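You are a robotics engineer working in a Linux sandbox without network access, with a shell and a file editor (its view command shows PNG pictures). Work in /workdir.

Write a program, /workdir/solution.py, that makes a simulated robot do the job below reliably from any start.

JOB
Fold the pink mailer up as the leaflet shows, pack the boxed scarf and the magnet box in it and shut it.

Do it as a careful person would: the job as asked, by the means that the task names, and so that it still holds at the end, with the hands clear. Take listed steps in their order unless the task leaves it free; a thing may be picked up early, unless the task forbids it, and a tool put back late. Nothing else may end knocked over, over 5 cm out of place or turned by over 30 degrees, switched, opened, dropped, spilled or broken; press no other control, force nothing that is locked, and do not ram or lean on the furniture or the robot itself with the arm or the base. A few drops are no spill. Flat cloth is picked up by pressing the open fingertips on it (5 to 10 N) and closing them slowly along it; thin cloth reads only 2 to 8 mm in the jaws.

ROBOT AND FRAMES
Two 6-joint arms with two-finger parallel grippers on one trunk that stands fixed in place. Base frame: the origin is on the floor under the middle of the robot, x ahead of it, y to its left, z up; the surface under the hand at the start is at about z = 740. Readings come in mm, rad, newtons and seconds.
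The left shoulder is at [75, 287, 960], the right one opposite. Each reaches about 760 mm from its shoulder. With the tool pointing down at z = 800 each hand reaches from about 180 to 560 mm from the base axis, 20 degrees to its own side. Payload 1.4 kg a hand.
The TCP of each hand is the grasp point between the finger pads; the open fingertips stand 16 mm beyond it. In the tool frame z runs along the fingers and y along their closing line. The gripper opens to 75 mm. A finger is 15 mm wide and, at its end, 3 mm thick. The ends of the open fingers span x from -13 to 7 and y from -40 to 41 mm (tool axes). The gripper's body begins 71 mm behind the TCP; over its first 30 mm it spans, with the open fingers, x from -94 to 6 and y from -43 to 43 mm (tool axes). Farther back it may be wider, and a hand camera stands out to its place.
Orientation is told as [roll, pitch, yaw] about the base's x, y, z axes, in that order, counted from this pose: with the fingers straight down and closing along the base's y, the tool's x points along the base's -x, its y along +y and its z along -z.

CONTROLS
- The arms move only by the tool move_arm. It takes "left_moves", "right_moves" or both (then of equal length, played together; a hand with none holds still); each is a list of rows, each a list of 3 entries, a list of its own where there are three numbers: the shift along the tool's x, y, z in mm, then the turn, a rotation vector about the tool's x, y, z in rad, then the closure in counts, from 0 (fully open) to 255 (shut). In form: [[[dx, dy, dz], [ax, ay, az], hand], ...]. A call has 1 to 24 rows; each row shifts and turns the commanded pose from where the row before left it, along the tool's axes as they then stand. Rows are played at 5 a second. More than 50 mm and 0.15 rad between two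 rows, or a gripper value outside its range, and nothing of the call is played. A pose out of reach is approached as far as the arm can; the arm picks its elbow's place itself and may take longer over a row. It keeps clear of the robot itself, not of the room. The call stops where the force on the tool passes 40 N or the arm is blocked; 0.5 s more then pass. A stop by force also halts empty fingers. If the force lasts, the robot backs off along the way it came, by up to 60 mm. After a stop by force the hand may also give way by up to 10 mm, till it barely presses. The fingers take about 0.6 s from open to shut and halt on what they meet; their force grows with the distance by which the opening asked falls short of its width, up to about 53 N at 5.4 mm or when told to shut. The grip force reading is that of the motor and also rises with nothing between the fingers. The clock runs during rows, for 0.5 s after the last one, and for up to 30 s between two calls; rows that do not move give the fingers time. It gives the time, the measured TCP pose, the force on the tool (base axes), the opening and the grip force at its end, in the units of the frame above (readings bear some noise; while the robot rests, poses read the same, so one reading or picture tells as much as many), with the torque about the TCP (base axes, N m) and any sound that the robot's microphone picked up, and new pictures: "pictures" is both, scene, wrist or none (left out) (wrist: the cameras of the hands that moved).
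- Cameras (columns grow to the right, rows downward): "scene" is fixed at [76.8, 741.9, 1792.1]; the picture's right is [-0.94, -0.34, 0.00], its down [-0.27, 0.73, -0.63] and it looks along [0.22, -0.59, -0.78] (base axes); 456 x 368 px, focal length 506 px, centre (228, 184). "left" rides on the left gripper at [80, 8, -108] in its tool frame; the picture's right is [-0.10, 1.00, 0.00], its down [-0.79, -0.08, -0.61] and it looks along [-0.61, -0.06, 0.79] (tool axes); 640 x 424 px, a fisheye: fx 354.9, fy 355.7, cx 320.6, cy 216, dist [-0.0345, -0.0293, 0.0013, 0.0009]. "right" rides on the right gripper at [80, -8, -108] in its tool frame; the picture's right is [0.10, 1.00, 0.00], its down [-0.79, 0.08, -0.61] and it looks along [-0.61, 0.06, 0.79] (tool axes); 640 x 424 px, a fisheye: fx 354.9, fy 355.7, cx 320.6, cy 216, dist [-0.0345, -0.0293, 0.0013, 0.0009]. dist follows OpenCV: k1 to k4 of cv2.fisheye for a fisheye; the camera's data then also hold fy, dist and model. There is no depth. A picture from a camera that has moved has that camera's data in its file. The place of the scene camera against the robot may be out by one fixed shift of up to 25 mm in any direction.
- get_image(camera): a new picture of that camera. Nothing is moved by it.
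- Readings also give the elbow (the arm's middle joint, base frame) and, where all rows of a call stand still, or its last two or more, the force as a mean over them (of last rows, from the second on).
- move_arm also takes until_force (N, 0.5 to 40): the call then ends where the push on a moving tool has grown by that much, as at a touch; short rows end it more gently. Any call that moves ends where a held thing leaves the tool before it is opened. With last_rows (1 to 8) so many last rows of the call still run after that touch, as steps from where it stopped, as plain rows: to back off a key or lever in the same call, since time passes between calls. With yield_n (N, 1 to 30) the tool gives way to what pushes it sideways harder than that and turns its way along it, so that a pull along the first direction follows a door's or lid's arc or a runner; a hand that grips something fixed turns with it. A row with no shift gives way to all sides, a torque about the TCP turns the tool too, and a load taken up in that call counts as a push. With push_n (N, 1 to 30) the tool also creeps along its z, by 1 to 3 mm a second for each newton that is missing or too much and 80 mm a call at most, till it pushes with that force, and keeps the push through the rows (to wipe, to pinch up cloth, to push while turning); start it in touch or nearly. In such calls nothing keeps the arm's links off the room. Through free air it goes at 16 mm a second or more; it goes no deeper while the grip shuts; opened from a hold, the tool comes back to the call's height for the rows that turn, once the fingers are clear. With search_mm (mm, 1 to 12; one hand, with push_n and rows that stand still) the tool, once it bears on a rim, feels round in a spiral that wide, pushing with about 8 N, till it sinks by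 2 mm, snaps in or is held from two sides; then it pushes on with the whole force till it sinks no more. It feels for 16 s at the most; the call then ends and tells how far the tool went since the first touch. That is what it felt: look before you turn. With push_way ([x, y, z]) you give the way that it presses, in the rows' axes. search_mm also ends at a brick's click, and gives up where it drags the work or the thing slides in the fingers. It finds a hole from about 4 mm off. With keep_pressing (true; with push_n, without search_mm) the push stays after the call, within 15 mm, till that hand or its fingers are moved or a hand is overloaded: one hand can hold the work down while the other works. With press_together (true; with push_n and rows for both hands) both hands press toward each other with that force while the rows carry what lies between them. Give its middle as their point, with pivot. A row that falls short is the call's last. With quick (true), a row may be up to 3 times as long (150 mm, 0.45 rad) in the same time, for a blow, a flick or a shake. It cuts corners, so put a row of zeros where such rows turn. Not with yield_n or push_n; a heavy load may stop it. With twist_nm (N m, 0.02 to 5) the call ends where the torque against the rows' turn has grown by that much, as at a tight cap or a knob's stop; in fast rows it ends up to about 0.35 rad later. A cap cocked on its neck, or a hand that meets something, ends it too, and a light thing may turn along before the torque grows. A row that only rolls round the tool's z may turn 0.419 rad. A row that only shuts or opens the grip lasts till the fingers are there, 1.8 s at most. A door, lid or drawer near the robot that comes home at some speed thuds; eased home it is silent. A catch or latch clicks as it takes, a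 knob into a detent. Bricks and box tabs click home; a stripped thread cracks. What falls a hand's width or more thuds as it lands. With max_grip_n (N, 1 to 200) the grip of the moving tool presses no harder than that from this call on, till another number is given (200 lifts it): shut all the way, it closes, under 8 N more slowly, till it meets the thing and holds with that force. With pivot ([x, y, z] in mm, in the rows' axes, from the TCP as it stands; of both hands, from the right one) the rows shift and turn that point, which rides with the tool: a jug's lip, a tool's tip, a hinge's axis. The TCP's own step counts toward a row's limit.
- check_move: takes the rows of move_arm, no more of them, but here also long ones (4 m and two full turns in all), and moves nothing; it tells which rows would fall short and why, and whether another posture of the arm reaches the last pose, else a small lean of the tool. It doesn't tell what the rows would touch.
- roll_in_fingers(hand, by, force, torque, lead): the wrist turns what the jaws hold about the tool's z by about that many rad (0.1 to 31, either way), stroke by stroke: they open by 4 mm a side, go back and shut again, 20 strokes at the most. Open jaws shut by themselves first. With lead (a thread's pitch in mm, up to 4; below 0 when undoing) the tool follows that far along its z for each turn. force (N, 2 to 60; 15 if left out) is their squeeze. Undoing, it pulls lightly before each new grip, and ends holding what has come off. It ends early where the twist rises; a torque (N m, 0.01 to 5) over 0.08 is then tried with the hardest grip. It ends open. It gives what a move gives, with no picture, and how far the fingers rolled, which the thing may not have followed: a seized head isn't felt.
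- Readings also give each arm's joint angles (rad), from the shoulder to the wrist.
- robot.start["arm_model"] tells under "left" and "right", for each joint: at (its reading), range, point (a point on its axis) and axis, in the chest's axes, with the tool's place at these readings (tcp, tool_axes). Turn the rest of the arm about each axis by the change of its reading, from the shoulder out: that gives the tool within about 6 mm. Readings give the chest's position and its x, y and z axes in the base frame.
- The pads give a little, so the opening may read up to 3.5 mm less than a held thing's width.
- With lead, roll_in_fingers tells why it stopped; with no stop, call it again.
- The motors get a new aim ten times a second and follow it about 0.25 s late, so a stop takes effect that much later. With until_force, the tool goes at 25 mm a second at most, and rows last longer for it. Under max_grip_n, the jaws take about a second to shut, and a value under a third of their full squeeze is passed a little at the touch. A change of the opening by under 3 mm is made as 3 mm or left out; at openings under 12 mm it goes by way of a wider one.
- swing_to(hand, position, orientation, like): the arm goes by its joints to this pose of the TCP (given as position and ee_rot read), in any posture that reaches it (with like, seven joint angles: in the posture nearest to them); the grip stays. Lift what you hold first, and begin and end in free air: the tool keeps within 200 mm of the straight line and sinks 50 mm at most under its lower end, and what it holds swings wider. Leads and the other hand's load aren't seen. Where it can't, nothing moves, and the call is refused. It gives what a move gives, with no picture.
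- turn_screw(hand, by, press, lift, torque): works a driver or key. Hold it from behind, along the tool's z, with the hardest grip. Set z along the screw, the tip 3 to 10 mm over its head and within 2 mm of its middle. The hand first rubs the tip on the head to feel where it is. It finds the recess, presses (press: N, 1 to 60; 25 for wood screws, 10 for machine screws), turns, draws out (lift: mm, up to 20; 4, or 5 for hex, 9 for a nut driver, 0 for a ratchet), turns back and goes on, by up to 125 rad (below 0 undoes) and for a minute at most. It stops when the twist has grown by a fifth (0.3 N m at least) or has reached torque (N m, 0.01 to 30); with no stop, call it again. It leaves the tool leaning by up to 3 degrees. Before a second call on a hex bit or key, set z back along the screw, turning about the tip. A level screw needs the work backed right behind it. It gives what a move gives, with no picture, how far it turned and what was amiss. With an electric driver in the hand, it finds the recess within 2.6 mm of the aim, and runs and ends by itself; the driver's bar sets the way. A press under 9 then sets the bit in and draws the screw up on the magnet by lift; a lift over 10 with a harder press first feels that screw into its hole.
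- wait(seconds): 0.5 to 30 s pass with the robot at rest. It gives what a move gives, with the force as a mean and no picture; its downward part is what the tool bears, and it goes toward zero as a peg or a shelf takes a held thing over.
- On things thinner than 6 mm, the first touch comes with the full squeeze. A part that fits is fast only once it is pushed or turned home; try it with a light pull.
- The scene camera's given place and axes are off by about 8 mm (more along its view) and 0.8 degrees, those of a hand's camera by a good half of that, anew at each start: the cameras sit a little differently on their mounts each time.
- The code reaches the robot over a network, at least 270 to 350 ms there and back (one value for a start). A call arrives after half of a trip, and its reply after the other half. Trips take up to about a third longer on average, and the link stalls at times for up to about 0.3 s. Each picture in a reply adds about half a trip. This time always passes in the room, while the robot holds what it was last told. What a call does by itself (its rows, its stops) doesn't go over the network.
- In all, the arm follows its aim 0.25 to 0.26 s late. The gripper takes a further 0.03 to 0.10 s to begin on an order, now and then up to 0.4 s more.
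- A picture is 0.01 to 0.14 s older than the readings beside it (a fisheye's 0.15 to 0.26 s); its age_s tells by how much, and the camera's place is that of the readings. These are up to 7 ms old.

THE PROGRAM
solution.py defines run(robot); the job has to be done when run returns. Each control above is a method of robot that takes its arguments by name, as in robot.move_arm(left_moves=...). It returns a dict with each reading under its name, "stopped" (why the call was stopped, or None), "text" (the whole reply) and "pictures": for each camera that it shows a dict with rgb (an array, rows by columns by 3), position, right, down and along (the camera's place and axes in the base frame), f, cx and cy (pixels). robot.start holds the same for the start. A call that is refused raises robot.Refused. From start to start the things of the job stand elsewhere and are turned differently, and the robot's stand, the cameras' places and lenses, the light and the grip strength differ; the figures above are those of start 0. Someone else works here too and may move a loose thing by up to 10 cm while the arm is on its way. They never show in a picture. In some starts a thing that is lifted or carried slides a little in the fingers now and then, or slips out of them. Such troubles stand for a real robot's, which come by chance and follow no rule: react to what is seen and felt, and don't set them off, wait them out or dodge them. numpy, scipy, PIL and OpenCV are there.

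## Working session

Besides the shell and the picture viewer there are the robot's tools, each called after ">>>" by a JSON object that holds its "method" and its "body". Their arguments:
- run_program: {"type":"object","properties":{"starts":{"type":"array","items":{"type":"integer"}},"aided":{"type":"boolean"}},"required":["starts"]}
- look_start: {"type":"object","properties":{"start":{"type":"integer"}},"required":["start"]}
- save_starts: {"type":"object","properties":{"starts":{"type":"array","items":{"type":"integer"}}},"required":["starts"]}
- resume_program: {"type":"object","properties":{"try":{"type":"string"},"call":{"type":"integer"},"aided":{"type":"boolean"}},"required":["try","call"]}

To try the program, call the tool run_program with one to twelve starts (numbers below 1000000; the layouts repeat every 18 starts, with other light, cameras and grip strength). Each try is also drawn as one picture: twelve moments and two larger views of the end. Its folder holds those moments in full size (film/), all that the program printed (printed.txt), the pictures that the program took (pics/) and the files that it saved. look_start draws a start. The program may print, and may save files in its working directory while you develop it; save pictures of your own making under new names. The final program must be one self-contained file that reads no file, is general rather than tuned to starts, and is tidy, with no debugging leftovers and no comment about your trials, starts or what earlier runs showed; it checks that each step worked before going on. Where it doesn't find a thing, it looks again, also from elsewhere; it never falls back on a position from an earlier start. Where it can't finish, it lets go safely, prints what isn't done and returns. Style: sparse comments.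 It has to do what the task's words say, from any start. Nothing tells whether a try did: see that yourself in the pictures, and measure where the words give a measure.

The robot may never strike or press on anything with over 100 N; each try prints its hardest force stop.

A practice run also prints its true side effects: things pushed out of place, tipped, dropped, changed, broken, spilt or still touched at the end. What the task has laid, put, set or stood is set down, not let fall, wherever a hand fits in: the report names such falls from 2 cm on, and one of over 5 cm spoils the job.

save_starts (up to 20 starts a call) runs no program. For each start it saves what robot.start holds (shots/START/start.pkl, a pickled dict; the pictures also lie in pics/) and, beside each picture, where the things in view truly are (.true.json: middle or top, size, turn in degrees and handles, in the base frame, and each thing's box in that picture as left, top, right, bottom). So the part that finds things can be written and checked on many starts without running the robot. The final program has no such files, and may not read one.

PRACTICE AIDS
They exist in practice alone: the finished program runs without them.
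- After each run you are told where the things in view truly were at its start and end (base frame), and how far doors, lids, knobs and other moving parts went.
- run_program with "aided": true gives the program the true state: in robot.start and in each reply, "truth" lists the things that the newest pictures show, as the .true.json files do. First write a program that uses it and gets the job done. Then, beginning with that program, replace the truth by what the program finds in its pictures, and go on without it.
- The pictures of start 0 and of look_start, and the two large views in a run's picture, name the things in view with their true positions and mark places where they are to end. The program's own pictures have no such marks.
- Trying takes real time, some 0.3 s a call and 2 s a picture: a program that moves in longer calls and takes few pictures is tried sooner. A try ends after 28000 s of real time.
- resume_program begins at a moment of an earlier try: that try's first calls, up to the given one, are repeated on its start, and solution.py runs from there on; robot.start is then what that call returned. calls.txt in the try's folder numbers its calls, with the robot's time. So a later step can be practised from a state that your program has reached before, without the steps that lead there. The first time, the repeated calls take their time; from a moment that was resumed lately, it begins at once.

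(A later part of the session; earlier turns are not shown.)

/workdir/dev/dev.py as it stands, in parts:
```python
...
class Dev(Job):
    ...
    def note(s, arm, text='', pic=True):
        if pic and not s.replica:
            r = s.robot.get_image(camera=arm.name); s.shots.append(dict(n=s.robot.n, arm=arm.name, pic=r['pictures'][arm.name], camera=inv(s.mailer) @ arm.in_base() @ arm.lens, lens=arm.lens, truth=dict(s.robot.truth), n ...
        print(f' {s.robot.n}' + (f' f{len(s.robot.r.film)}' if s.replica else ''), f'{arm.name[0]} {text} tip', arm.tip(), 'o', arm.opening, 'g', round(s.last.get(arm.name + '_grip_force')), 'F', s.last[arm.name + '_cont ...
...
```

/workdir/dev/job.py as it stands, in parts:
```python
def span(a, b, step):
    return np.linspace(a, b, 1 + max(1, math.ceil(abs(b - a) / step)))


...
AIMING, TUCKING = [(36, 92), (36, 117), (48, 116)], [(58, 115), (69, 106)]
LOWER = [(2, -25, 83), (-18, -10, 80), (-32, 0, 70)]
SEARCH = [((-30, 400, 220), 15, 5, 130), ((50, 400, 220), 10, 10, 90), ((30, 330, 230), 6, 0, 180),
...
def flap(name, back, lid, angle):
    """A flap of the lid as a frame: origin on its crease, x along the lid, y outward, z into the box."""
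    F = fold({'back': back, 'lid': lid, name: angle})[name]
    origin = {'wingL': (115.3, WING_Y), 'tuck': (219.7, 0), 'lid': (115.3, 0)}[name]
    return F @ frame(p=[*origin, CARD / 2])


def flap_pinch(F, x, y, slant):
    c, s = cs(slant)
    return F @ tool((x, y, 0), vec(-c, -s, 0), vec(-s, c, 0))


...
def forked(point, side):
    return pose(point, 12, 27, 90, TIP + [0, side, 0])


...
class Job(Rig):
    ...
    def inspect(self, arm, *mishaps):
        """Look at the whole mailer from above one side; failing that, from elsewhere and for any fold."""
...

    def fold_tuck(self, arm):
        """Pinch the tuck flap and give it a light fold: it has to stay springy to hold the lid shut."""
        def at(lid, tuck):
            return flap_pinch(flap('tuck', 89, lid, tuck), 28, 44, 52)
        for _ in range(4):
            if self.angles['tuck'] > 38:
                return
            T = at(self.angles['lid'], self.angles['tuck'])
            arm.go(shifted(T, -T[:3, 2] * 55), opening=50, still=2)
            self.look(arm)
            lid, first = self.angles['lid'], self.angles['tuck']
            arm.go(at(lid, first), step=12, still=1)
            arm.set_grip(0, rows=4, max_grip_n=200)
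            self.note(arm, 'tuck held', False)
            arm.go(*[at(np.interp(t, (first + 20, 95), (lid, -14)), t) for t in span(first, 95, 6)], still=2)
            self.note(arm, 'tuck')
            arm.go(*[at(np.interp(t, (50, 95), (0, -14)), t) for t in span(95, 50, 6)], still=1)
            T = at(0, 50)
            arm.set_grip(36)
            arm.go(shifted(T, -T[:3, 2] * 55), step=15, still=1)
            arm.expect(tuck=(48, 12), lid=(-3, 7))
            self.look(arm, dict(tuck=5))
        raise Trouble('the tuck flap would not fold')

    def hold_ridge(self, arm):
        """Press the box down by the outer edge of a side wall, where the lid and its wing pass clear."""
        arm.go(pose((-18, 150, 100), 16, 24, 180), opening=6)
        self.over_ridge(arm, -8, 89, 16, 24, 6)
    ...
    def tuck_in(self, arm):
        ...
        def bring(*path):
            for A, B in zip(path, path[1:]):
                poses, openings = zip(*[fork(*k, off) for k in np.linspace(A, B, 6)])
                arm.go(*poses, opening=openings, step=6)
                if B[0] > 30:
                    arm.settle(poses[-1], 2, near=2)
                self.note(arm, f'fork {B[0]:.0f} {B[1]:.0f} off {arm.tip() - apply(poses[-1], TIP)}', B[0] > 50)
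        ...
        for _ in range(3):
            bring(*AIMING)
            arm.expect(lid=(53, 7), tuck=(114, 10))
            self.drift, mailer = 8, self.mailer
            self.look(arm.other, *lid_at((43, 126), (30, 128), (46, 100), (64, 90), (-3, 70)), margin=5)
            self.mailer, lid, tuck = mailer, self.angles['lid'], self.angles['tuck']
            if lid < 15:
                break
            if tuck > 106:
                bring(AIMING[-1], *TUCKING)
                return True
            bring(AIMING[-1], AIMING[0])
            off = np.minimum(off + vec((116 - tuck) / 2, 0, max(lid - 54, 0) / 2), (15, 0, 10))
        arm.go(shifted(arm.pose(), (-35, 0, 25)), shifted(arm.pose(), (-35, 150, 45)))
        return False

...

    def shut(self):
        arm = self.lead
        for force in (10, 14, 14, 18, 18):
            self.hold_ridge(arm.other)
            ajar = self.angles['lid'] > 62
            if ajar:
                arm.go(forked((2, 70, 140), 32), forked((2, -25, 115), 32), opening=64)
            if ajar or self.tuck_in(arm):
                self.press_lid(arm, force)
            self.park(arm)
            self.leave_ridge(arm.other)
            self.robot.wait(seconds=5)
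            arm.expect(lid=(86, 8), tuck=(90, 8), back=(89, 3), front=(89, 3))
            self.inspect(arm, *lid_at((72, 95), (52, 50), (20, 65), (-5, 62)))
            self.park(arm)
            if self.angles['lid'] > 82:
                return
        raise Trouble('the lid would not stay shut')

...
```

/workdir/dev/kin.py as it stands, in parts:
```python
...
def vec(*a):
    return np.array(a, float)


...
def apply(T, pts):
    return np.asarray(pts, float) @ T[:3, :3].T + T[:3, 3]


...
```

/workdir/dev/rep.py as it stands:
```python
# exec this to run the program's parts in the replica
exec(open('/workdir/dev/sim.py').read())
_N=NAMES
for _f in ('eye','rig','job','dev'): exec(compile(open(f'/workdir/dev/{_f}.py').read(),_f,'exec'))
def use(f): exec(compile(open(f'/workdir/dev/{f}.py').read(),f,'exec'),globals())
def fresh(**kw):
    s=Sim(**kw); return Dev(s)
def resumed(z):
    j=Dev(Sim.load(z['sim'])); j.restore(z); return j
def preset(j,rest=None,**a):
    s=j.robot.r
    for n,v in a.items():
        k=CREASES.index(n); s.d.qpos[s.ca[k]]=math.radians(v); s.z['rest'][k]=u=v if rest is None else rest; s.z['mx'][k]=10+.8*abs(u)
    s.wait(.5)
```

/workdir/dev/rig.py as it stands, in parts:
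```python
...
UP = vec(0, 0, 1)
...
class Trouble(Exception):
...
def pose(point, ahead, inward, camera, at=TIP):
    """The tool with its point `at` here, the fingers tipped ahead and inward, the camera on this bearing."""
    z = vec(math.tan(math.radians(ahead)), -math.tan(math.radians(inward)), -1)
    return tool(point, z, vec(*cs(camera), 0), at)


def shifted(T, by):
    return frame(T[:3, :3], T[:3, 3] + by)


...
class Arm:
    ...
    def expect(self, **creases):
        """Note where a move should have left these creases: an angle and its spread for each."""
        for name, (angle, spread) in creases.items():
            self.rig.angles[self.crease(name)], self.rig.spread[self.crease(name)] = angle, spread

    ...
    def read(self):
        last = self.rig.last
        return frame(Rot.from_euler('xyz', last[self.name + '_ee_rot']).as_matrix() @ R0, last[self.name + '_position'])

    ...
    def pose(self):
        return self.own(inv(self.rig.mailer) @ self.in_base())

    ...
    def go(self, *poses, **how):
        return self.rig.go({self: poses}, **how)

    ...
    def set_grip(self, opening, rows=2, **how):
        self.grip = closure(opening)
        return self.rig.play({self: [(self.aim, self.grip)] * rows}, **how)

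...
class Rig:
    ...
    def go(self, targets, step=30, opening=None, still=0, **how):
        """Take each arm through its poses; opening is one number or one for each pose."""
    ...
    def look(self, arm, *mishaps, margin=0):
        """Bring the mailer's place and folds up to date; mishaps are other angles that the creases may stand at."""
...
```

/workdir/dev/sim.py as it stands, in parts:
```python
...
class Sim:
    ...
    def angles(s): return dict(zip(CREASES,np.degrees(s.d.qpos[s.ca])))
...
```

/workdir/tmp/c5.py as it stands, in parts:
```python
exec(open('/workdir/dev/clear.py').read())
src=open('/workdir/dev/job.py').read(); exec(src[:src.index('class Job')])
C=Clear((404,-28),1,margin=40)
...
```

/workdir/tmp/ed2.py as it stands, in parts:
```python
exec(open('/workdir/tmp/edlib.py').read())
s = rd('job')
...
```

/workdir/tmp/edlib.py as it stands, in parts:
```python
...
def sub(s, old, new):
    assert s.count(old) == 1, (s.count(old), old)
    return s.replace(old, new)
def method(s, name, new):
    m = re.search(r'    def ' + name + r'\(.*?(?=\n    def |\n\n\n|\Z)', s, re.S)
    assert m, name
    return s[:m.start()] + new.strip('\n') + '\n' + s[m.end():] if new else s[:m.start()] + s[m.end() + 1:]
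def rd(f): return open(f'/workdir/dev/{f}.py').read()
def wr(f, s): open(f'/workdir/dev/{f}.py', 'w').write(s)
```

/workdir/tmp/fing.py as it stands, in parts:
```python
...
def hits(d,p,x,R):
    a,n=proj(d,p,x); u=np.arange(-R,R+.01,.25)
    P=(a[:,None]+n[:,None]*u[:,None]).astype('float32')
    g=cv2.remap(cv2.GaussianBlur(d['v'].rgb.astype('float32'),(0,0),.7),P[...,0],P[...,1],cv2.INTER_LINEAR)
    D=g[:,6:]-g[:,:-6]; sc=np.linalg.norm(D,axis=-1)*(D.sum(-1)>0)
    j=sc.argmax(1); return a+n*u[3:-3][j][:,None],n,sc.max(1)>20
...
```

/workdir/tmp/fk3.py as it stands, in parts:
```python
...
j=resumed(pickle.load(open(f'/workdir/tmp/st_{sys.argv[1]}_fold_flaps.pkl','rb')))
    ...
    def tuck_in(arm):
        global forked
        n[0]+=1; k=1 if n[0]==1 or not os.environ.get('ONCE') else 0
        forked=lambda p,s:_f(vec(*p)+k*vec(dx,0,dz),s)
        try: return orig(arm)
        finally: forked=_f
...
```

```bash
cd /workdir; cat dev/rig.py; cat tmp/fk3.py
```

```text
TIP = vec(3, 0, 14.5)
UP = vec(0, 0, 1)
STIFFNESS = vec(300, 300, 300, 33, 20, 13) * 1000
WORK_X, LID_X = 408, 395
TRUNK = vec(-60, -430, 835), vec(175, 430, 890)
MIRROR = np.diag([1.0, -1.0, 1.0, 1.0])
WANDER = np.array([dict(front=2, back=2, tuck=3, fear=2.5, bear=2.5, wing=4).get(c.rstrip('LR'), 1) for c in CREASES])


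class Trouble(Exception):
    pass


def cs(deg):
    return math.cos(math.radians(deg)), math.sin(math.radians(deg))


def tool(point, z, x, at=TIP):
    z = unit(z)
    x = unit(x - z * (z @ x))
    R = np.c_[x, np.cross(z, x), z]
    return frame(R, np.asarray(point, float) - R @ at)


def pose(point, ahead, inward, camera, at=TIP):
    """The tool with its point `at` here, the fingers tipped ahead and inward, the camera on this bearing."""
    z = vec(math.tan(math.radians(ahead)), -math.tan(math.radians(inward)), -1)
    return tool(point, z, vec(*cs(camera), 0), at)


def shifted(T, by):
    return frame(T[:3, :3], T[:3, 3] + by)


def between(A, B, step, turn=0.12):
    w, d = rv(A[:3, :3].T @ B[:3, :3]), B[:3, 3] - A[:3, 3]
    n = max(1, math.ceil(np.linalg.norm(d) / step), math.ceil(np.linalg.norm(w) / turn))
    return [frame(A[:3, :3] @ rm(w * k / n), A[:3, 3] + d * k / n) for k in range(1, n + 1)]


def closure(opening):
    return int(round(255 * (1 - min(max(opening, 0), 75) / 75)))


class Arm:
    """Poses are in the mailer's frame, mirrored for the right arm so that +y is the arm's own side."""

    def __init__(self, rig, name):
        self.rig, self.name, self.s = rig, name, SIDE[name]
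        self.offset = np.zeros(6)
        self.sag = np.zeros(6)
        self.brace = np.zeros(3)
        self.holding = 0
        self.lens = nominal_lens(self.s)
        self.load, self.slip = [], np.eye(4)
        self.seen = self.latched = False
        self.aim = self.read()
        self.grip = closure(self.opening)

    @property
    def opening(self):
        return self.rig.last[self.name + '_opening']

    @property
    def other(self):
        return self.rig.right if self.s > 0 else self.rig.left

    def crease(self, name):
        return name if name in PANELS else part(name, self.s)

    def angle(self, name):
        return self.rig.angles[self.crease(name)]

    def expect(self, **creases):
        """Note where a move should have left these creases: an angle and its spread for each."""
        for name, (angle, spread) in creases.items():
            self.rig.angles[self.crease(name)], self.rig.spread[self.crease(name)] = angle, spread

    def own(self, T):
        return T if self.s > 0 else MIRROR @ T @ MIRROR

    def read(self):
        last = self.rig.last
        return frame(Rot.from_euler('xyz', last[self.name + '_ee_rot']).as_matrix() @ R0, last[self.name + '_position'])

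    def q(self):
        return joints(self.name, self.read())[0]

    def in_base(self):
        return links(self.name, self.q() + self.offset)[-1]

    def pose(self):
        return self.own(inv(self.rig.mailer) @ self.in_base())

    def tip(self, at=TIP):
        return apply(self.pose(), at)

    def solve(self, T):
        return joints(self.name, self.rig.mailer @ self.own(T))[0] - self.offset

    def slack(self, T):
        U = self.rig.mailer @ self.own(T)
        V = links(self.name, self.solve(T))[-1]
        camera = apply(V, [80, 8 * self.s, -117])
        gap = np.linalg.norm(camera - np.clip(camera, *TRUNK)) - 40
        return min(joints(self.name, U)[1], joints(self.name, V)[1], gap / 150)

    def within_reach(self, T):
        """T itself, or T leaned a little about the fingertip where the arm would pass a limit or meet the trunk."""
        tip = apply(T, TIP)

        def lean(w):
            return frame(rm(w), tip - rm(w) @ tip) @ T
        for _ in range(40):
            slack = self.slack(T)
            if slack > 0.015:
                return T
            T = lean(0.018 * unit([self.slack(lean(w)) - slack + 1e-9 for w in np.eye(3) * .004]))
        raise Trouble(f'the {self.name} arm does not reach {tip.round()}')

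    def route(self, poses, step):
        out, A, self.brace = [], self.aim, np.zeros(3)
        for T in map(self.within_reach, poses):
            q = np.clip(self.solve(T) + self.sag, LIMITS[:, 0] + .01, LIMITS[:, 1] - .01)
            B = links(self.name, q)[-1]
            leg = between(A, B, step)
            if min(joints(self.name, U)[1] for U in leg) < 0:
                q0, leg = joints(self.name, A)[0], [A]
                for t in np.linspace(0, 1, 2 + int(abs(q - q0).max() / .08))[1:]:
                    leg += between(leg[-1], links(self.name, q0 + t * (q - q0))[-1], step)
                leg = leg[1:]
            out.append(leg)
            A = B
        return out

    def go(self, *poses, **how):
        return self.rig.go({self: poses}, **how)

    def settle(self, T, tries=2, near=1.2, **how):
        """Come to rest at a pose, making up for sag and friction."""
        T = self.within_reach(T)
        self.go(T, still=2, **how)
        for _ in range(tries):
            if np.linalg.norm(self.tip() - apply(T, TIP)) < near:
                break
            self.sag = np.clip(self.sag + 0.9 * (self.solve(T) - self.q()), -.06, .06)
            self.go(T, still=2)

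    def set_grip(self, opening, rows=2, **how):
        self.grip = closure(opening)
        return self.rig.play({self: [(self.aim, self.grip)] * rows}, **how)

    def press(self, force, by=(0, 0, 0), rows=6, **how):
        """Push on what lies below with this force while sliding by so much, braced against the joints' give."""
        q = self.q()
        J = np.array([apply(links(self.name, q + d)[-1] - links(self.name, q)[-1], TIP) for d in np.eye(6) * .001]) * 1000
        before, self.brace = self.brace, J[:, 2] / STIFFNESS @ J * [-.7, -.7, 0] * max(force - 5, 0)
        by = self.rig.mailer[:3, :3] @ (vec(1, self.s, 1) * by) + self.brace - before
        done = self.rig.press({self: by}, force, rows, **how)
        self.holding = force if done and 'keep_pressing' in how else 0
        return done

    def level(self, by):
        """Pressing lets the robot's own aim creep down; take its height from the readings again."""
        self.aim = shifted(self.aim, UP * (self.read()[2, 3] + by - self.aim[2, 3]))

    def resync(self):
        """At rest in free air the hand is where it was told, unless a stop has reset the robot's own aim."""
        gap = inv(self.aim) @ self.read()
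        self.rig.gap(self, gap)
        if np.linalg.norm(rv(gap[:3, :3])) > .045 or np.linalg.norm(gap[:3, 3]) > 10:
            self.aim, self.sag = self.read(), np.zeros(6)

    def rise(self, by):
        self.sag, start = np.zeros(6), self.read()[2, 3]
        for _ in range(4):
            path, self.brace = between(self.aim, shifted(self.aim, UP * by - self.brace), 12), np.zeros(3)
            self.rig.play({self: [(T, self.grip) for T in path + path[-1:]]})
            if self.read()[2, 3] > start + 5:
                break
        self.level(1)


class Rig:
    def __init__(self, robot):
        self.robot, self.last = robot, robot.start
        self.mailer = np.eye(4)
        self.angles = dict.fromkeys(CREASES, 0.0)
        self.spread = dict.fromkeys(CREASES, 1.0)
        self.left, self.right = Arm(self, 'left'), Arm(self, 'right')
        self.arms = (self.left, self.right)
        self.heard = ''
        self.drift = 2

    def go(self, targets, step=30, opening=None, still=0, **how):
        """Take each arm through its poses; opening is one number or one for each pose."""
        legs = {arm: arm.route(poses, step) for arm, poses in targets.items()}
        paths = {}
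        for arm, route in legs.items():
            grips = [arm.grip] * len(route) if opening is None else \
                [closure(o) for o in np.broadcast_to(opening, len(route))]
            paths[arm], before = [], arm.grip
            for leg, grip in zip(route, grips):
                paths[arm] += [(T, round(before + (grip - before) * (k + 1) / len(leg))) for k, T in enumerate(leg)]
                before = grip
        n = max(map(len, paths.values())) + still
        return self.play({arm: p + p[-1:] * (n - len(p)) for arm, p in paths.items()}, **how)

    def press(self, shifts, force, rows, **how):
        self.drift = 12
        way = sum(arm.in_base()[:3, :3].T @ -UP for arm in shifts) / len(shifts)
        paths = {arm: [(shifted(arm.aim, by * (k + 1) / rows), arm.grip) for k in range(rows)]
                 for arm, by in shifts.items()}
        return self.play(paths, push_n=force, push_way=unit(way).tolist(), **how)

    def play(self, paths, **how):
        """Send the rows; False if the robot cut them short."""
        n, first = len(next(iter(paths.values()))), 0
        while first < n:
            rows = {}
            for arm, path in paths.items():
                rows[arm.name + '_moves'] = moves = []
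                for T, grip in path[first:first + 24]:
                    T = between(arm.aim, T, 48, .145)[0]
                    d = inv(arm.aim) @ T
                    moves.append([d[:3, 3].tolist(), rv(d[:3, :3]).tolist(), int(grip)])
                    arm.aim, arm.grip = T, grip
            self.last = self.robot.move_arm(**rows, pictures='none', **how)
            text = self.last['text']
            self.heard += ' '.join(line for line in text.split('\n') if line.startswith(('heard', 'sound')))
            short = bool(self.last['stopped']) or 'out of reach' in text or 'would meet' in text
            for arm in paths:
                arm.holding = 0
                if short:
                    arm.aim, arm.brace = arm.read(), np.zeros(3)
                elif 'push_n' in how:
                    arm.level(-how['push_n'] / 3)
            slipped = re.search(r'stopped in row (\d+).*left the tool', text)
            for arm in self.arms:
                if arm.holding and self.last['stopped']:
                    force, arm.aim, arm.brace = arm.holding, arm.read(), np.zeros(3)
                    arm.press(force / 2, rows=3)
                    arm.press(force, rows=4, keep_pressing=True)
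            if short and not slipped:
                return False
            first += int(slipped[1]) if slipped else 24
        return True

    def picture(self, arm):
        return View(self.robot.get_image(camera=arm.name)['pictures'][arm.name])

    def look(self, arm, *mishaps, margin=0):
        """Bring the mailer's place and folds up to date; mishaps are other angles that the creases may stand at."""
        view, spread = self.picture(arm), vec(*self.spread.values())
        view.rgb = view.rgb * (1 - hull_mask(view, arm.lens, arm.load))[..., None]
        spread = np.minimum(np.hypot(spread, WANDER), np.maximum(spread, 4 * WANDER))
        camera, hidden = inv(self.mailer) @ arm.in_base() @ arm.lens, gripper_mask(view, arm.lens, arm.opening)
        guesses = [{**self.angles, **{arm.crease(c): angle for c, angle in m.items()}} for m in ({}, *mishaps)]
        loose = max(self.drift, 5 if arm.seen else 15)
        fits = [perceive(view, hidden, camera, vec(*guess.values()), loose, spread) for guess in guesses]
        best = np.argmax([fit['score'] - margin * (k > 0) for k, fit in enumerate(fits)])
        fit, self.angles = fits[best], guesses[best]
        found = fit['hits'].sum() > max(25, .45 * fit['shown'].sum())
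        if found:
            self.fuse(arm, fit['camera'] @ inv(arm.lens))
            self.angles, spread = dict(zip(CREASES, fit['angles'])), np.minimum(spread, 2 * fit['doubt'])
        self.spread, self.fit = dict(zip(CREASES, spread)), fit
        return found

    def see(self, arm, *mishaps):
        if not self.look(arm, *mishaps):
            raise Trouble('the mailer is not where it was')

    def locate(self):
        """Find the mailer anywhere before the robot, by its silhouette in all three cameras."""
        views = [View(self.robot.get_image(camera=c)['pictures'][c]) for c in ('scene', 'left', 'right')]
        middle = frame(p=(WORK_X, 0, TABLE))
        move, _ = seek([Shade(view, inv(middle) @ view.pose) for view in views], self.angles, (120, 210), (-24, 0, 24))
        self.mailer = middle @ move

    def fuse(self, arm, hand):
        """Share what a picture told of the hand's place between the mailer's place and the arm's offsets."""
        M, q = self.mailer, arm.q()
        if arm.seen:
            self.drift = max(self.drift, np.linalg.norm((M @ hand - arm.in_base())[:2, 3]) - 6)
        loose = np.radians(vec(.3, .5, .5, .9, .9, .9) if arm.seen else vec(2, 2, 2, 3, 3, 3))

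        def place(x):
            return M @ frame(rz(x[2]), [x[0], x[1], 0])

        def misfit(x):
            offset = joints(arm.name, place(x) @ hand)[0] - q
            return np.r_[(offset - arm.offset) / loose, offset / .08, x / (self.drift * vec(1, 1, .35))]

        self.mailer = place(least_squares(misfit, np.zeros(3), diff_step=None).x)
        arm.offset = joints(arm.name, self.mailer @ hand)[0] - q
        arm.seen, self.drift = True, 3
import sys,io,contextlib,os,re
os.environ['OMP_NUM_THREADS']=os.environ['OPENBLAS_NUM_THREADS']='1'
exec(open('/workdir/dev/rep.py').read()); use('x9')
exec(os.environ.get('P',''))
j=resumed(pickle.load(open(f'/workdir/tmp/st_{sys.argv[1]}_fold_flaps.pkl','rb')))
_f=forked
def trial(t):
    global forked
    dx,dz=t; buf=io.StringIO(); x0=j.robot.sim['M'][0,3]; orig=j.tuck_in; n=[0]
    def tuck_in(arm):
        global forked
        n[0]+=1; k=1 if n[0]==1 or not os.environ.get('ONCE') else 0
        forked=lambda p,s:_f(vec(*p)+k*vec(dx,0,dz),s)
        try: return orig(arm)
        finally: forked=_f
    j.tuck_in=tuck_in
    with contextlib.redirect_stdout(buf):
        try: j.shut()
        except Trouble as e: print('!',e)
    log=[]
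    for l in buf.getvalue().split('\n'):
        k=re.search(r'fork (-?\d+)|home|ridge|!.*|tuck held|lifted',l); L=re.search(r'lid(-?\d+)',l); T=re.search(r'tuck(-?\d+)',l)
        if k: log.append(k[0][:40] if k[0][0]=='!' else (k[1] or k[0][0].upper())+':'+(L[1] if L else '0')+'/'+(T[1] if T else '0'))
    return f'{dx},{dz}: '+' '.join(log)[:420]+f" END {j.robot.truth['lid']:.0f}/{j.robot.truth['tuck']:.0f} slid {j.robot.sim['M'][0,3]-x0:.0f}"
import multiprocessing as mp
with mp.get_context('fork').Pool(2,maxtasksperchild=1) as P:
    for r in P.imap(trial,eval(sys.argv[2]),1): print(r,flush=True)
```

```bash
cd /workdir; cat tmp/edlib.py; cat dev/model.py | head -40; cat > tmp/e60.py <<'EOF'
exec(open('/workdir/tmp/edlib.py').read())
s=open('/workdir/dev/job.py').read()
def rep(a,b):
    global s
    assert s.count(a)==1,a
    s=s.replace(a,b)
rep("""            if tuck > 106:
                bring(AIMING[-1], *TUCKING)
""","""            if tuck > 106:
                off = off + UP * np.clip(lid - 52, -SINK, 0)
                bring(AIMING[-1], *TUCKING)
""")
rep("""    def shut(self):
        arm = self.lead
        for force in (10, 14, 14, 18, 18):
            self.hold_ridge(arm.other)
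            ajar = self.angles['lid'] > 62
            if ajar:
                arm.go(forked((2, 70, 140), 32), forked((2, -25, 115), 32), opening=64)
""","""    def reopen(self, arm):
        \"\"\"Lift the lid by the edge of its tuck flap and bend it back, so that the flap can be aimed afresh.\"\"\"
        def at(lid):
            return pose(apply(flap('tuck', 89, lid, tuck), (40, 15, 0)), 46, 12, 170, vec(-12, 0, -8))
        first, tuck = self.angles['lid'], self.angles['tuck']
        below = shifted(at(first), (-22, 0, -8))
        arm.go(shifted(below, (0, 140, 25)), shifted(below, (0, 90, 5)), below, opening=0, step=20, still=1)
        arm.go(*[at(lid) for lid in span(first, -40, 6)], step=12, still=12)
        self.note(arm, 'lifted')
        arm.go(at(-10), shifted(at(-10), (-60, 0, 0)), shifted(at(-10), (-80, 110, -20)), step=15)
        arm.expect(lid=(0, 12), tuck=(tuck - 8, 12))
        self.inspect(arm, dict(lid=first, tuck=tuck))

    def shut(self):
        arm = self.lead
        for force in (10, 14, 14, 18):
            self.hold_ridge(arm.other)
            ajar = self.angles['lid'] > 62
            if ajar:
                arm.go(forked((2, 70, 140), 32), forked((2, -25, 115), 32), opening=64)
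            elif self.angles['lid'] > 24:
                self.reopen(arm)
                self.fold_tuck(arm)
""")
rep("LOWER = [","SINK = 8\nLOWER = [")
open('/workdir/dev/job.py','w').write(s)
EOF
python tmp/e60.py; (time ONCE=1 P="SINK=0" python tmp/fk3.py a "[(-8,8),(-14,-3)]") 2>&1 | cut -c1-600
```

```text
import re
def sub(s, old, new):
    assert s.count(old) == 1, (s.count(old), old)
    return s.replace(old, new)
def method(s, name, new):
    m = re.search(r'    def ' + name + r'\(.*?(?=\n    def |\n\n\n|\Z)', s, re.S)
    assert m, name
    return s[:m.start()] + new.strip('\n') + '\n' + s[m.end():] if new else s[:m.start()] + s[m.end() + 1:]
def rd(f): return open(f'/workdir/dev/{f}.py').read()
def wr(f, s): open(f'/workdir/dev/{f}.py', 'w').write(s)


# The mailer's die line in its own frame: origin under the middle of the floor panel, x toward the lid.
CARD = 2.7
TABLE = 740.0
WALL_X, WALL_Y, WALL_H, TOP_W, INNER_H = 54.0, 88.0, 61.3, 7.0, 58.4
EAR_Y, WING_Y, LID_L, TUCK_L = 85.3, 77.5, 104.4, 54.3


def die_line():
    """name: (parent, point on the crease, crease axis, outline); a third number 1 starts a cut edge."""
    notch = [(-114.3 + 10.5 * math.sin(a), -10.5 * math.cos(a), 1) for a in np.linspace(0, math.pi, 7)]
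    corner = [(259, 71.6, 1), (266.5, 67.3, 1), (272, 61, 1), (274, 55, 1)]
    panels = {
        'floor': (None, (0, 0), (1, 0), [(-54, -88, 0), (54, -88, 0), (54, 88, 0), (-54, 88, 0)]),
        'front': ('floor', (-54, 0), (0, 1),
                  [(-54, -85.3, 0), (-54, 85.3, 0), (-114.3, 85.3, 1)] + notch[::-1] + [(-114.3, -85.3, 0)]),
        'back': ('floor', (54, 0), (0, -1), [(54, -85.3, 0), (115.3, -85.3, 0), (115.3, 85.3, 0), (54, 85.3, 0)]),
        'lid': ('back', (115.3, 0), (0, -1), [(115.3, -77.5, 0), (219.7, -77.5, 0), (219.7, 77.5, 0), (115.3, 77.5, 0)]),
        'tuck': ('lid', (219.7, 0), (0, -1),
                 [(219.7, -72.3, 1)] + [(x, -y, c) for x, y, c in corner] + corner[::-1] + [(219.7, 72.3, 0)])}
    half = {
        'fear': ('front', 85.3, [(-57, 85.3, 1), (-57, 130.5, 1), (-61, 134.5, 1), (-96.5, 134.5, 1), (-110.8, 110, 1),
                                 (-112.5, 85.3, 0)]),
        'bear': ('back', 85.3, [(57, 85.3, 1), (57, 130.5, 1), (61, 134.5, 1), (97.2, 134.5, 1), (111.3, 110, 1),
                                (112.8, 85.3, 0)]),
        'outer': ('floor', 88, [(-55.3, 88, 1), (-55.3, 149.3, 0), (55.3, 149.3, 1), (55.3, 88, 0)]),
        'top': ('outer', 149.3, [(-51.4, 149.3, 1), (-51.1, 156.3, 0), (51.1, 156.3, 1), (51.4, 149.3, 0)]),
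        'inner': ('top', 156.3, [(-51.1, 156.3, 1), (-48.3, 214.7, 1), (-39, 214.7, 0), (-17, 214.7, 1), (17, 214.7, 0),
                                 (39, 214.7, 1), (48.3, 214.7, 1), (51.1, 156.3, 0)]),
        'wing': ('lid', 77.5, [(117.3, 77.5, 0), (119.7, 88.3, 1), (125.2, 98.6, 1), (136, 110.5, 1), (149.4, 121, 1),
                               (161.8, 128.7, 1), (194.5, 128.7, 1), (212.6, 77.5, 0)])}
    for s in (1, -1):
        for name, (parent, y, outline) in half.items():
            panels[part(name, s)] = (part(parent, s) if parent in half else parent, (0, s * y), (s, 0),
                                     [(a, s * b, c) for a, b, c in outline])
    return panels


def part(name, s):
-8,8: R:-10/52 4:2/67 36:36/78 36:39/101 48:49/103 36:39/74 36:37/108 48:46/110 58:51/112 69:62/105 H:86/56 R:48/60 L:-39/52 -4:-8/75 36:38/92 36:37/117 48:45/121 58:64/108 69:71/106 H:94/85 END 93/86 slid 6
-14,-3: R:-10/52 4:-5/64 36:14/122 36:0/94 48:2/74 R:3/74 17:13/85 ! 478 stopped in row 2 (right) by force ! 481 stopped in row 3 (right) by force 36:9/101 ! 484 stopped in row 11 (right) by force 36:48/78 48:55/80 36:46/76 36:49/77 48:57/79 36:46/76 36:46/76 48:54/79 36:46/76 R:45/75 L:-42/62 -5:-11/85 ! 551 stopped in row 1 (right) by force 36:10/111 36:-8/89 48:-5/74 R:-2/73 12:8/85 ! 591 stopped in row 2 (right) by force END 1/70 slid 76

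real	1m7.310s
user	1m57.630s
sys	0m0.160s
```

```bash
cd /workdir; cat dev/rep.py; grep -n "def preset" -A12 dev/*.py | head -40; grep -n "hits" dev/sim.py; grep -h "=== fold_flaps" runs/04[348]_*/out.txt | grep -o "lid-\?[0-9]* tuck[0-9]*\|tuck[0-9]*" | tr '\n' ';'
```

```text
# exec this to run the program's parts in the replica
exec(open('/workdir/dev/sim.py').read())
_N=NAMES
for _f in ('eye','rig','job','dev'): exec(compile(open(f'/workdir/dev/{_f}.py').read(),_f,'exec'))
def use(f): exec(compile(open(f'/workdir/dev/{f}.py').read(),f,'exec'),globals())
def fresh(**kw):
    s=Sim(**kw); return Dev(s)
def resumed(z):
    j=Dev(Sim.load(z['sim'])); j.restore(z); return j
def preset(j,rest=None,**a):
    s=j.robot.r
    for n,v in a.items():
        k=CREASES.index(n); s.d.qpos[s.ca[k]]=math.radians(v); s.z['rest'][k]=u=v if rest is None else rest; s.z['mx'][k]=10+.8*abs(u)
    s.wait(.5)
dev/rep.py:10:def preset(j,rest=None,**a):
dev/rep.py-11-    s=j.robot.r
dev/rep.py-12-    for n,v in a.items():
dev/rep.py-13-        k=CREASES.index(n); s.d.qpos[s.ca[k]]=math.radians(v); s.z['rest'][k]=u=v if rest is None else rest; s.z['mx'][k]=10+.8*abs(u)
dev/rep.py-14-    s.wait(.5)
82:        s.hits={}; s.film=[]; s.sound=[]; s.tick(); s.start=s.reply(); s.calls=0
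120:                    if f[0]>s.hits.get(key,(.3,))[0]: s.hits[key]=(f[0],len(s.film))
169:                if 1e-3<g<min(40,s.hits.get('GAP '+pair,(99,))[0]): s.hits['GAP '+pair]=(g,len(s.film))
tuck47;tuck46;lid-13 tuck53;tuck47;tuck49;lid-11 tuck46;lid-11 tuck48;lid-13 tuck51;lid-12 tuck50;lid-13 tuck49;tuck50;lid-14 tuck52;lid-13 tuck48;lid-10 tuck51;lid-12 tuck51;lid-11 tuck50;lid-11 tuck53;lid-12 tuck50;lid-11 tuck48;lid-14 tuck52;tuck49;lid-10 tuck49;lid-11 tuck48;lid-13 tuck51;lid-13 tuck52;tuck49;lid-12 tuck50;lid-13 tuck54;lid-11 tuck48;
```

```bash
cd /workdir; sed -e 's/dx,dz=t; buf/dx,dz,*lt=t\n    if lt: preset(j,lid=lt[0]); preset(j,tuck=lt[1]); j.angles.update(lid=lt[0],tuck=lt[1])\n    buf/' -e "s/return f'{dx},{dz}: '/return f'{t}: '/" tmp/fk3.py > tmp/fk4.py
python - <<'EOF'
s=open('/workdir/tmp/fk4.py').read()
s=s.replace("    j.tuck_in=tuck_in\n","""    j.tuck_in=tuck_in
    if os.environ.get('ONE'):
        def shut():
            j.hold_ridge(j.lead.other); j.robot.r.hits.clear(); j.tuck_in(j.lead)
        j.shut=shut
""")
s=s.replace("""+f" END""","""+(' '.join(f' {k}={v[0]:.0f}' for k,v in j.robot.r.hits.items() if v[0]>5 and 'GAP' not in k) if os.environ.get('ONE') else '')+f" END""")
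open('/workdir/tmp/fk4.py','w').write(s)
EOF
(time ONE=1 python tmp/fk4.py a "[(0,0,3,74),(0,0,-10,62),(0,0,-10,74),(0,0,15,65)]") 2>&1 | cut -c1-600
```

```text
(0, 0, 3, 74): R:3/74 17:10/88 36:6/129 36:-8/100 48:-8/102 l_f0:topL=27  l_f0:outerL=9  r_f0:tuck=15 END -2/77 slid 1
(0, 0, -10, 62): R:-10/62 4:0/76 36:36/92 36:37/118 48:45/121 58:73/105 69:78/107 l_f0:topL=26  l_f0:outerL=9  r_f0:tuck=8  r_f0:lid=13 END 78/107 slid 1
(0, 0, -10, 74): R:-10/74 4:-5/87 36:5/129 36:-8/99 48:-5/77 l_f0:topL=27  l_f0:outerL=9  r_f0:tuck=18 END -2/76 slid 1
(0, 0, 15, 65): R:15/65 29:30/78 36:36/93 36:38/117 48:43/123 58:72/108 69:78/109 l_f0:topL=26  l_f0:outerL=11  r_f0:tuck=7  r_f0:lid=14 END 78/109 slid 32

real	0m27.899s
user	0m48.496s
sys	0m0.193s
```

```bash
cd /workdir; cat > tmp/e61.py <<'EOF'
exec(open('/workdir/tmp/edlib.py').read())
s=rd('job')
s=method(s,'fold_tuck','''
    def fold_tuck(self, arm):
        """Pinch the tuck flap and give it a light fold, no more: it has to stay springy to hold the lid shut."""
        def at(lid, tuck):
            return flap_pinch(flap('tuck', 89, lid, tuck), 28, 44, 52)
        for _ in range(4):
            if 38 < self.angles['tuck'] < 66:
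                return
            T = at(self.angles['lid'], self.angles['tuck'])
            arm.go(shifted(T, -T[:3, 2] * 55), opening=50, still=2)
            self.look(arm)
            lid, first = self.angles['lid'], self.angles['tuck']
            last = 95 if first < 50 else 5
            arm.go(at(lid, first), step=12, still=1)
            arm.set_grip(0, rows=4, max_grip_n=200)
            self.note(arm, 'tuck held', False)
            arm.go(*[at(np.interp(abs(t - first), (20, abs(last - first)), (lid, -14)), t) for t in span(first, last, 6)],
                   still=2)
            self.note(arm, 'tuck')
            arm.go(*[at(-14 * abs(t - 50) / 45, t) for t in span(last, 50, 6)], still=1)
            T = at(0, 50)
            arm.set_grip(36)
            arm.go(shifted(T, -T[:3, 2] * 55), step=15, still=1)
            arm.expect(tuck=(48, 12), lid=(-3, 7))
            self.look(arm, dict(tuck=first))
        raise Trouble('the tuck flap would not keep its fold')
''')
s=sub(s,"""            elif self.angles['lid'] > 24:
                self.reopen(arm)
                self.fold_tuck(arm)
""","""            else:
                if self.angles['lid'] > 24:
                    self.reopen(arm)
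                self.fold_tuck(arm)
""")
s=sub(s,"SINK = 8\n","")
s=sub(s,"-SINK","-8")
wr('job',s)
EOF
python tmp/e61.py; (time ONCE=1 python tmp/fk4.py a "[(-14,-3),(-8,8),(0,0,3,74),(0,0)]") 2>&1 | cut -c1-600
```

```text
(-14, -3): R:-10/52 4:-5/64 36:14/122 36:0/94 48:2/74 R:3/74 T:3/73 T:-4/24 11:10/73 36:43/84 36:43/117 48:43/123 58:71/110 69:78/112 H:94/85 END 93/86 slid 2
(-8, 8): R:-10/52 4:2/67 36:36/78 36:39/101 48:49/103 36:39/74 36:37/108 48:46/110 58:56/115 69:67/106 H:93/85 END 93/85 slid 1
(0, 0, 3, 74): R:3/74 T:3/74 T:-6/26 10:8/72 36:40/86 36:39/118 48:42/123 58:71/111 69:78/114 H:93/85 END 92/87 slid 2
(0, 0): R:-10/52 4:3/71 36:42/84 36:41/118 48:43/122 58:72/109 69:78/111 H:93/85 END 92/86 slid 2

real	1m3.246s
user	1m56.273s
sys	0m0.231s
```

```bash
cd /workdir; cat dev/var.py dev/f2.sh; (time SAVE=0 SHOW='===|hits|!|Trying' W=200 python dev/var.py x9 s_front first_side ac "MU=(.5,.45)" | sh dev/f2.sh | head -30) 2>&1
```

```text
# python dev/var.py script from until tags [override ...]: replica runs, two at a time; the last override's states are kept with SAVE=1
import sys,io,contextlib,os,re
os.environ['OMP_NUM_THREADS']=os.environ['OPENBLAS_NUM_THREADS']='1'
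exec(open('/workdir/dev/rep.py').read()); use(sys.argv[1])
CASES=dict(a=dict(at=(381,-130),mu=(.8,.45),mp=1.3,seed=0),b=dict(at=(481,20),mu=(.8,.45),mp=1.3,seed=1),c=dict(at=(331,-80),mu=(1.1,.45),mp=1.0,seed=2),d=dict(at=(381,70),mu=(.9,.35),mp=1.15,seed=3),
  e=dict(at=(431,-30),mu=(1.,.55),mp=1.4,seed=4),f=dict(at=(431,20),mu=(.8,.4),mp=1.1,seed=5),g=dict(at=(481,-80),mu=(1.,.45),mp=1.2,seed=6),h=dict(at=(431,-130),mu=(.9,.5),mp=1.2,seed=7))
frm,until,tags=sys.argv[2:5]; overs=sys.argv[5:] or ['']
def one(t):
    tag,over=t; buf=io.StringIO()
    with contextlib.redirect_stdout(buf):
        exec(over,globals()); np.set_printoptions(precision=1, suppress=True, linewidth=170)
        j=fresh(**CASES[tag]) if frm=='-' else resumed(pickle.load(open(f'/workdir/tmp/st_{tag}_{frm}.pkl','rb')))
        if 'PRE' in globals(): PRE(j)
        try: body(j,until)
        except Trouble as e: print('=== TROUBLE',e,[f.name for f in traceback.extract_tb(e.__traceback__)][3:],brief(j.robot.truth)); print('   hits',' '.join(f'{k}={v[0]:.0f}@{v[1]}' for k, v in j.robot.r.hits.items()))
        except Exception: print('=== '+traceback.format_exc(limit=-3))
    if over==overs[-1]:
        if os.environ.get('SAVE','1')=='1':
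            for z in j.states: pickle.dump(z,open(f'/workdir/tmp/st_{tag}_{z["done"]}.pkl','wb'))
        pickle.dump((j.robot.r.dump(),j.robot.r.film),open(f'/workdir/tmp/film_{tag}.pkl','wb'))
    open(f'/workdir/tmp/{tag}.txt','w').write(buf.getvalue())
    keep=os.environ.get('SHOW','===|hits|!')
    return '\n'.join(tag+' '+l[:int(os.environ.get('W',230))] for l in buf.getvalue().split('\n') if re.search(keep,l) and l.strip()!='hits')
import multiprocessing as mp
with mp.get_context('fork').Pool(2,maxtasksperchild=1) as P:
    jobs=[(t,o) for o in overs for t in tags]
    for (t,o),r in zip(jobs,P.imap(one,jobs,1)):
        if t==tags[0] and o: print('##',o[:150])
        print(r,flush=True)
sed 's/\(outer\|top\|inner\|fear\|bear\)[LR]-\?[0-9\/]* *//g; s/front\(89\|90\) //; s/back\(89\|90\) //; s/ tilt 0//; s/ moved \[[^]]*\]//; s/  */ /g; s/\[ /[/g; s/wing/w/g; s/tuck\([0-9-]\)/t\1/g; s/[^ ]*=[0-2]@[0-9]* *//g; s/, /,/g'
## MU=(.5,.45)
a === first_ears call 134 t 220 front80 back79 wL-29 
a hits r_f0:floor=26@68 l_f0:=4@71 l_rail:wL=3@143 l_f0:=4@159
a ! 197 heard: click,click
a === first_side call 215 t 358 front85 back86 wL-29 
a hits l_f0:floor=27@567 r_f0:=4@297 r_f0:=4@386 r_f0:front=5@436 r_f0:table=11@531 r_f0:=10@543 GAP fing-1_2-fing
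c === first_ears call 172 t 264 front79 back79 wL-30 
c hits l_f0:table=11@82 r_f0:table=13@31 r_f0:=3@37 r_f0:floor=25@284 l_f0:=3@177 l_f0:=3@274
c ! 237 heard: click,click
c === first_side call 255 t 404 front86 back86 wL-29 
c hits l_f0:floor=26@791 r_f0:=4@394 r_f0:=5@472 r_f0:front=7@554 r_f0:table=12@649 r_f0:=11@661 GAP fing-1_2-fing

real	0m32.524s
user	0m58.471s
sys	0m0.132s
```

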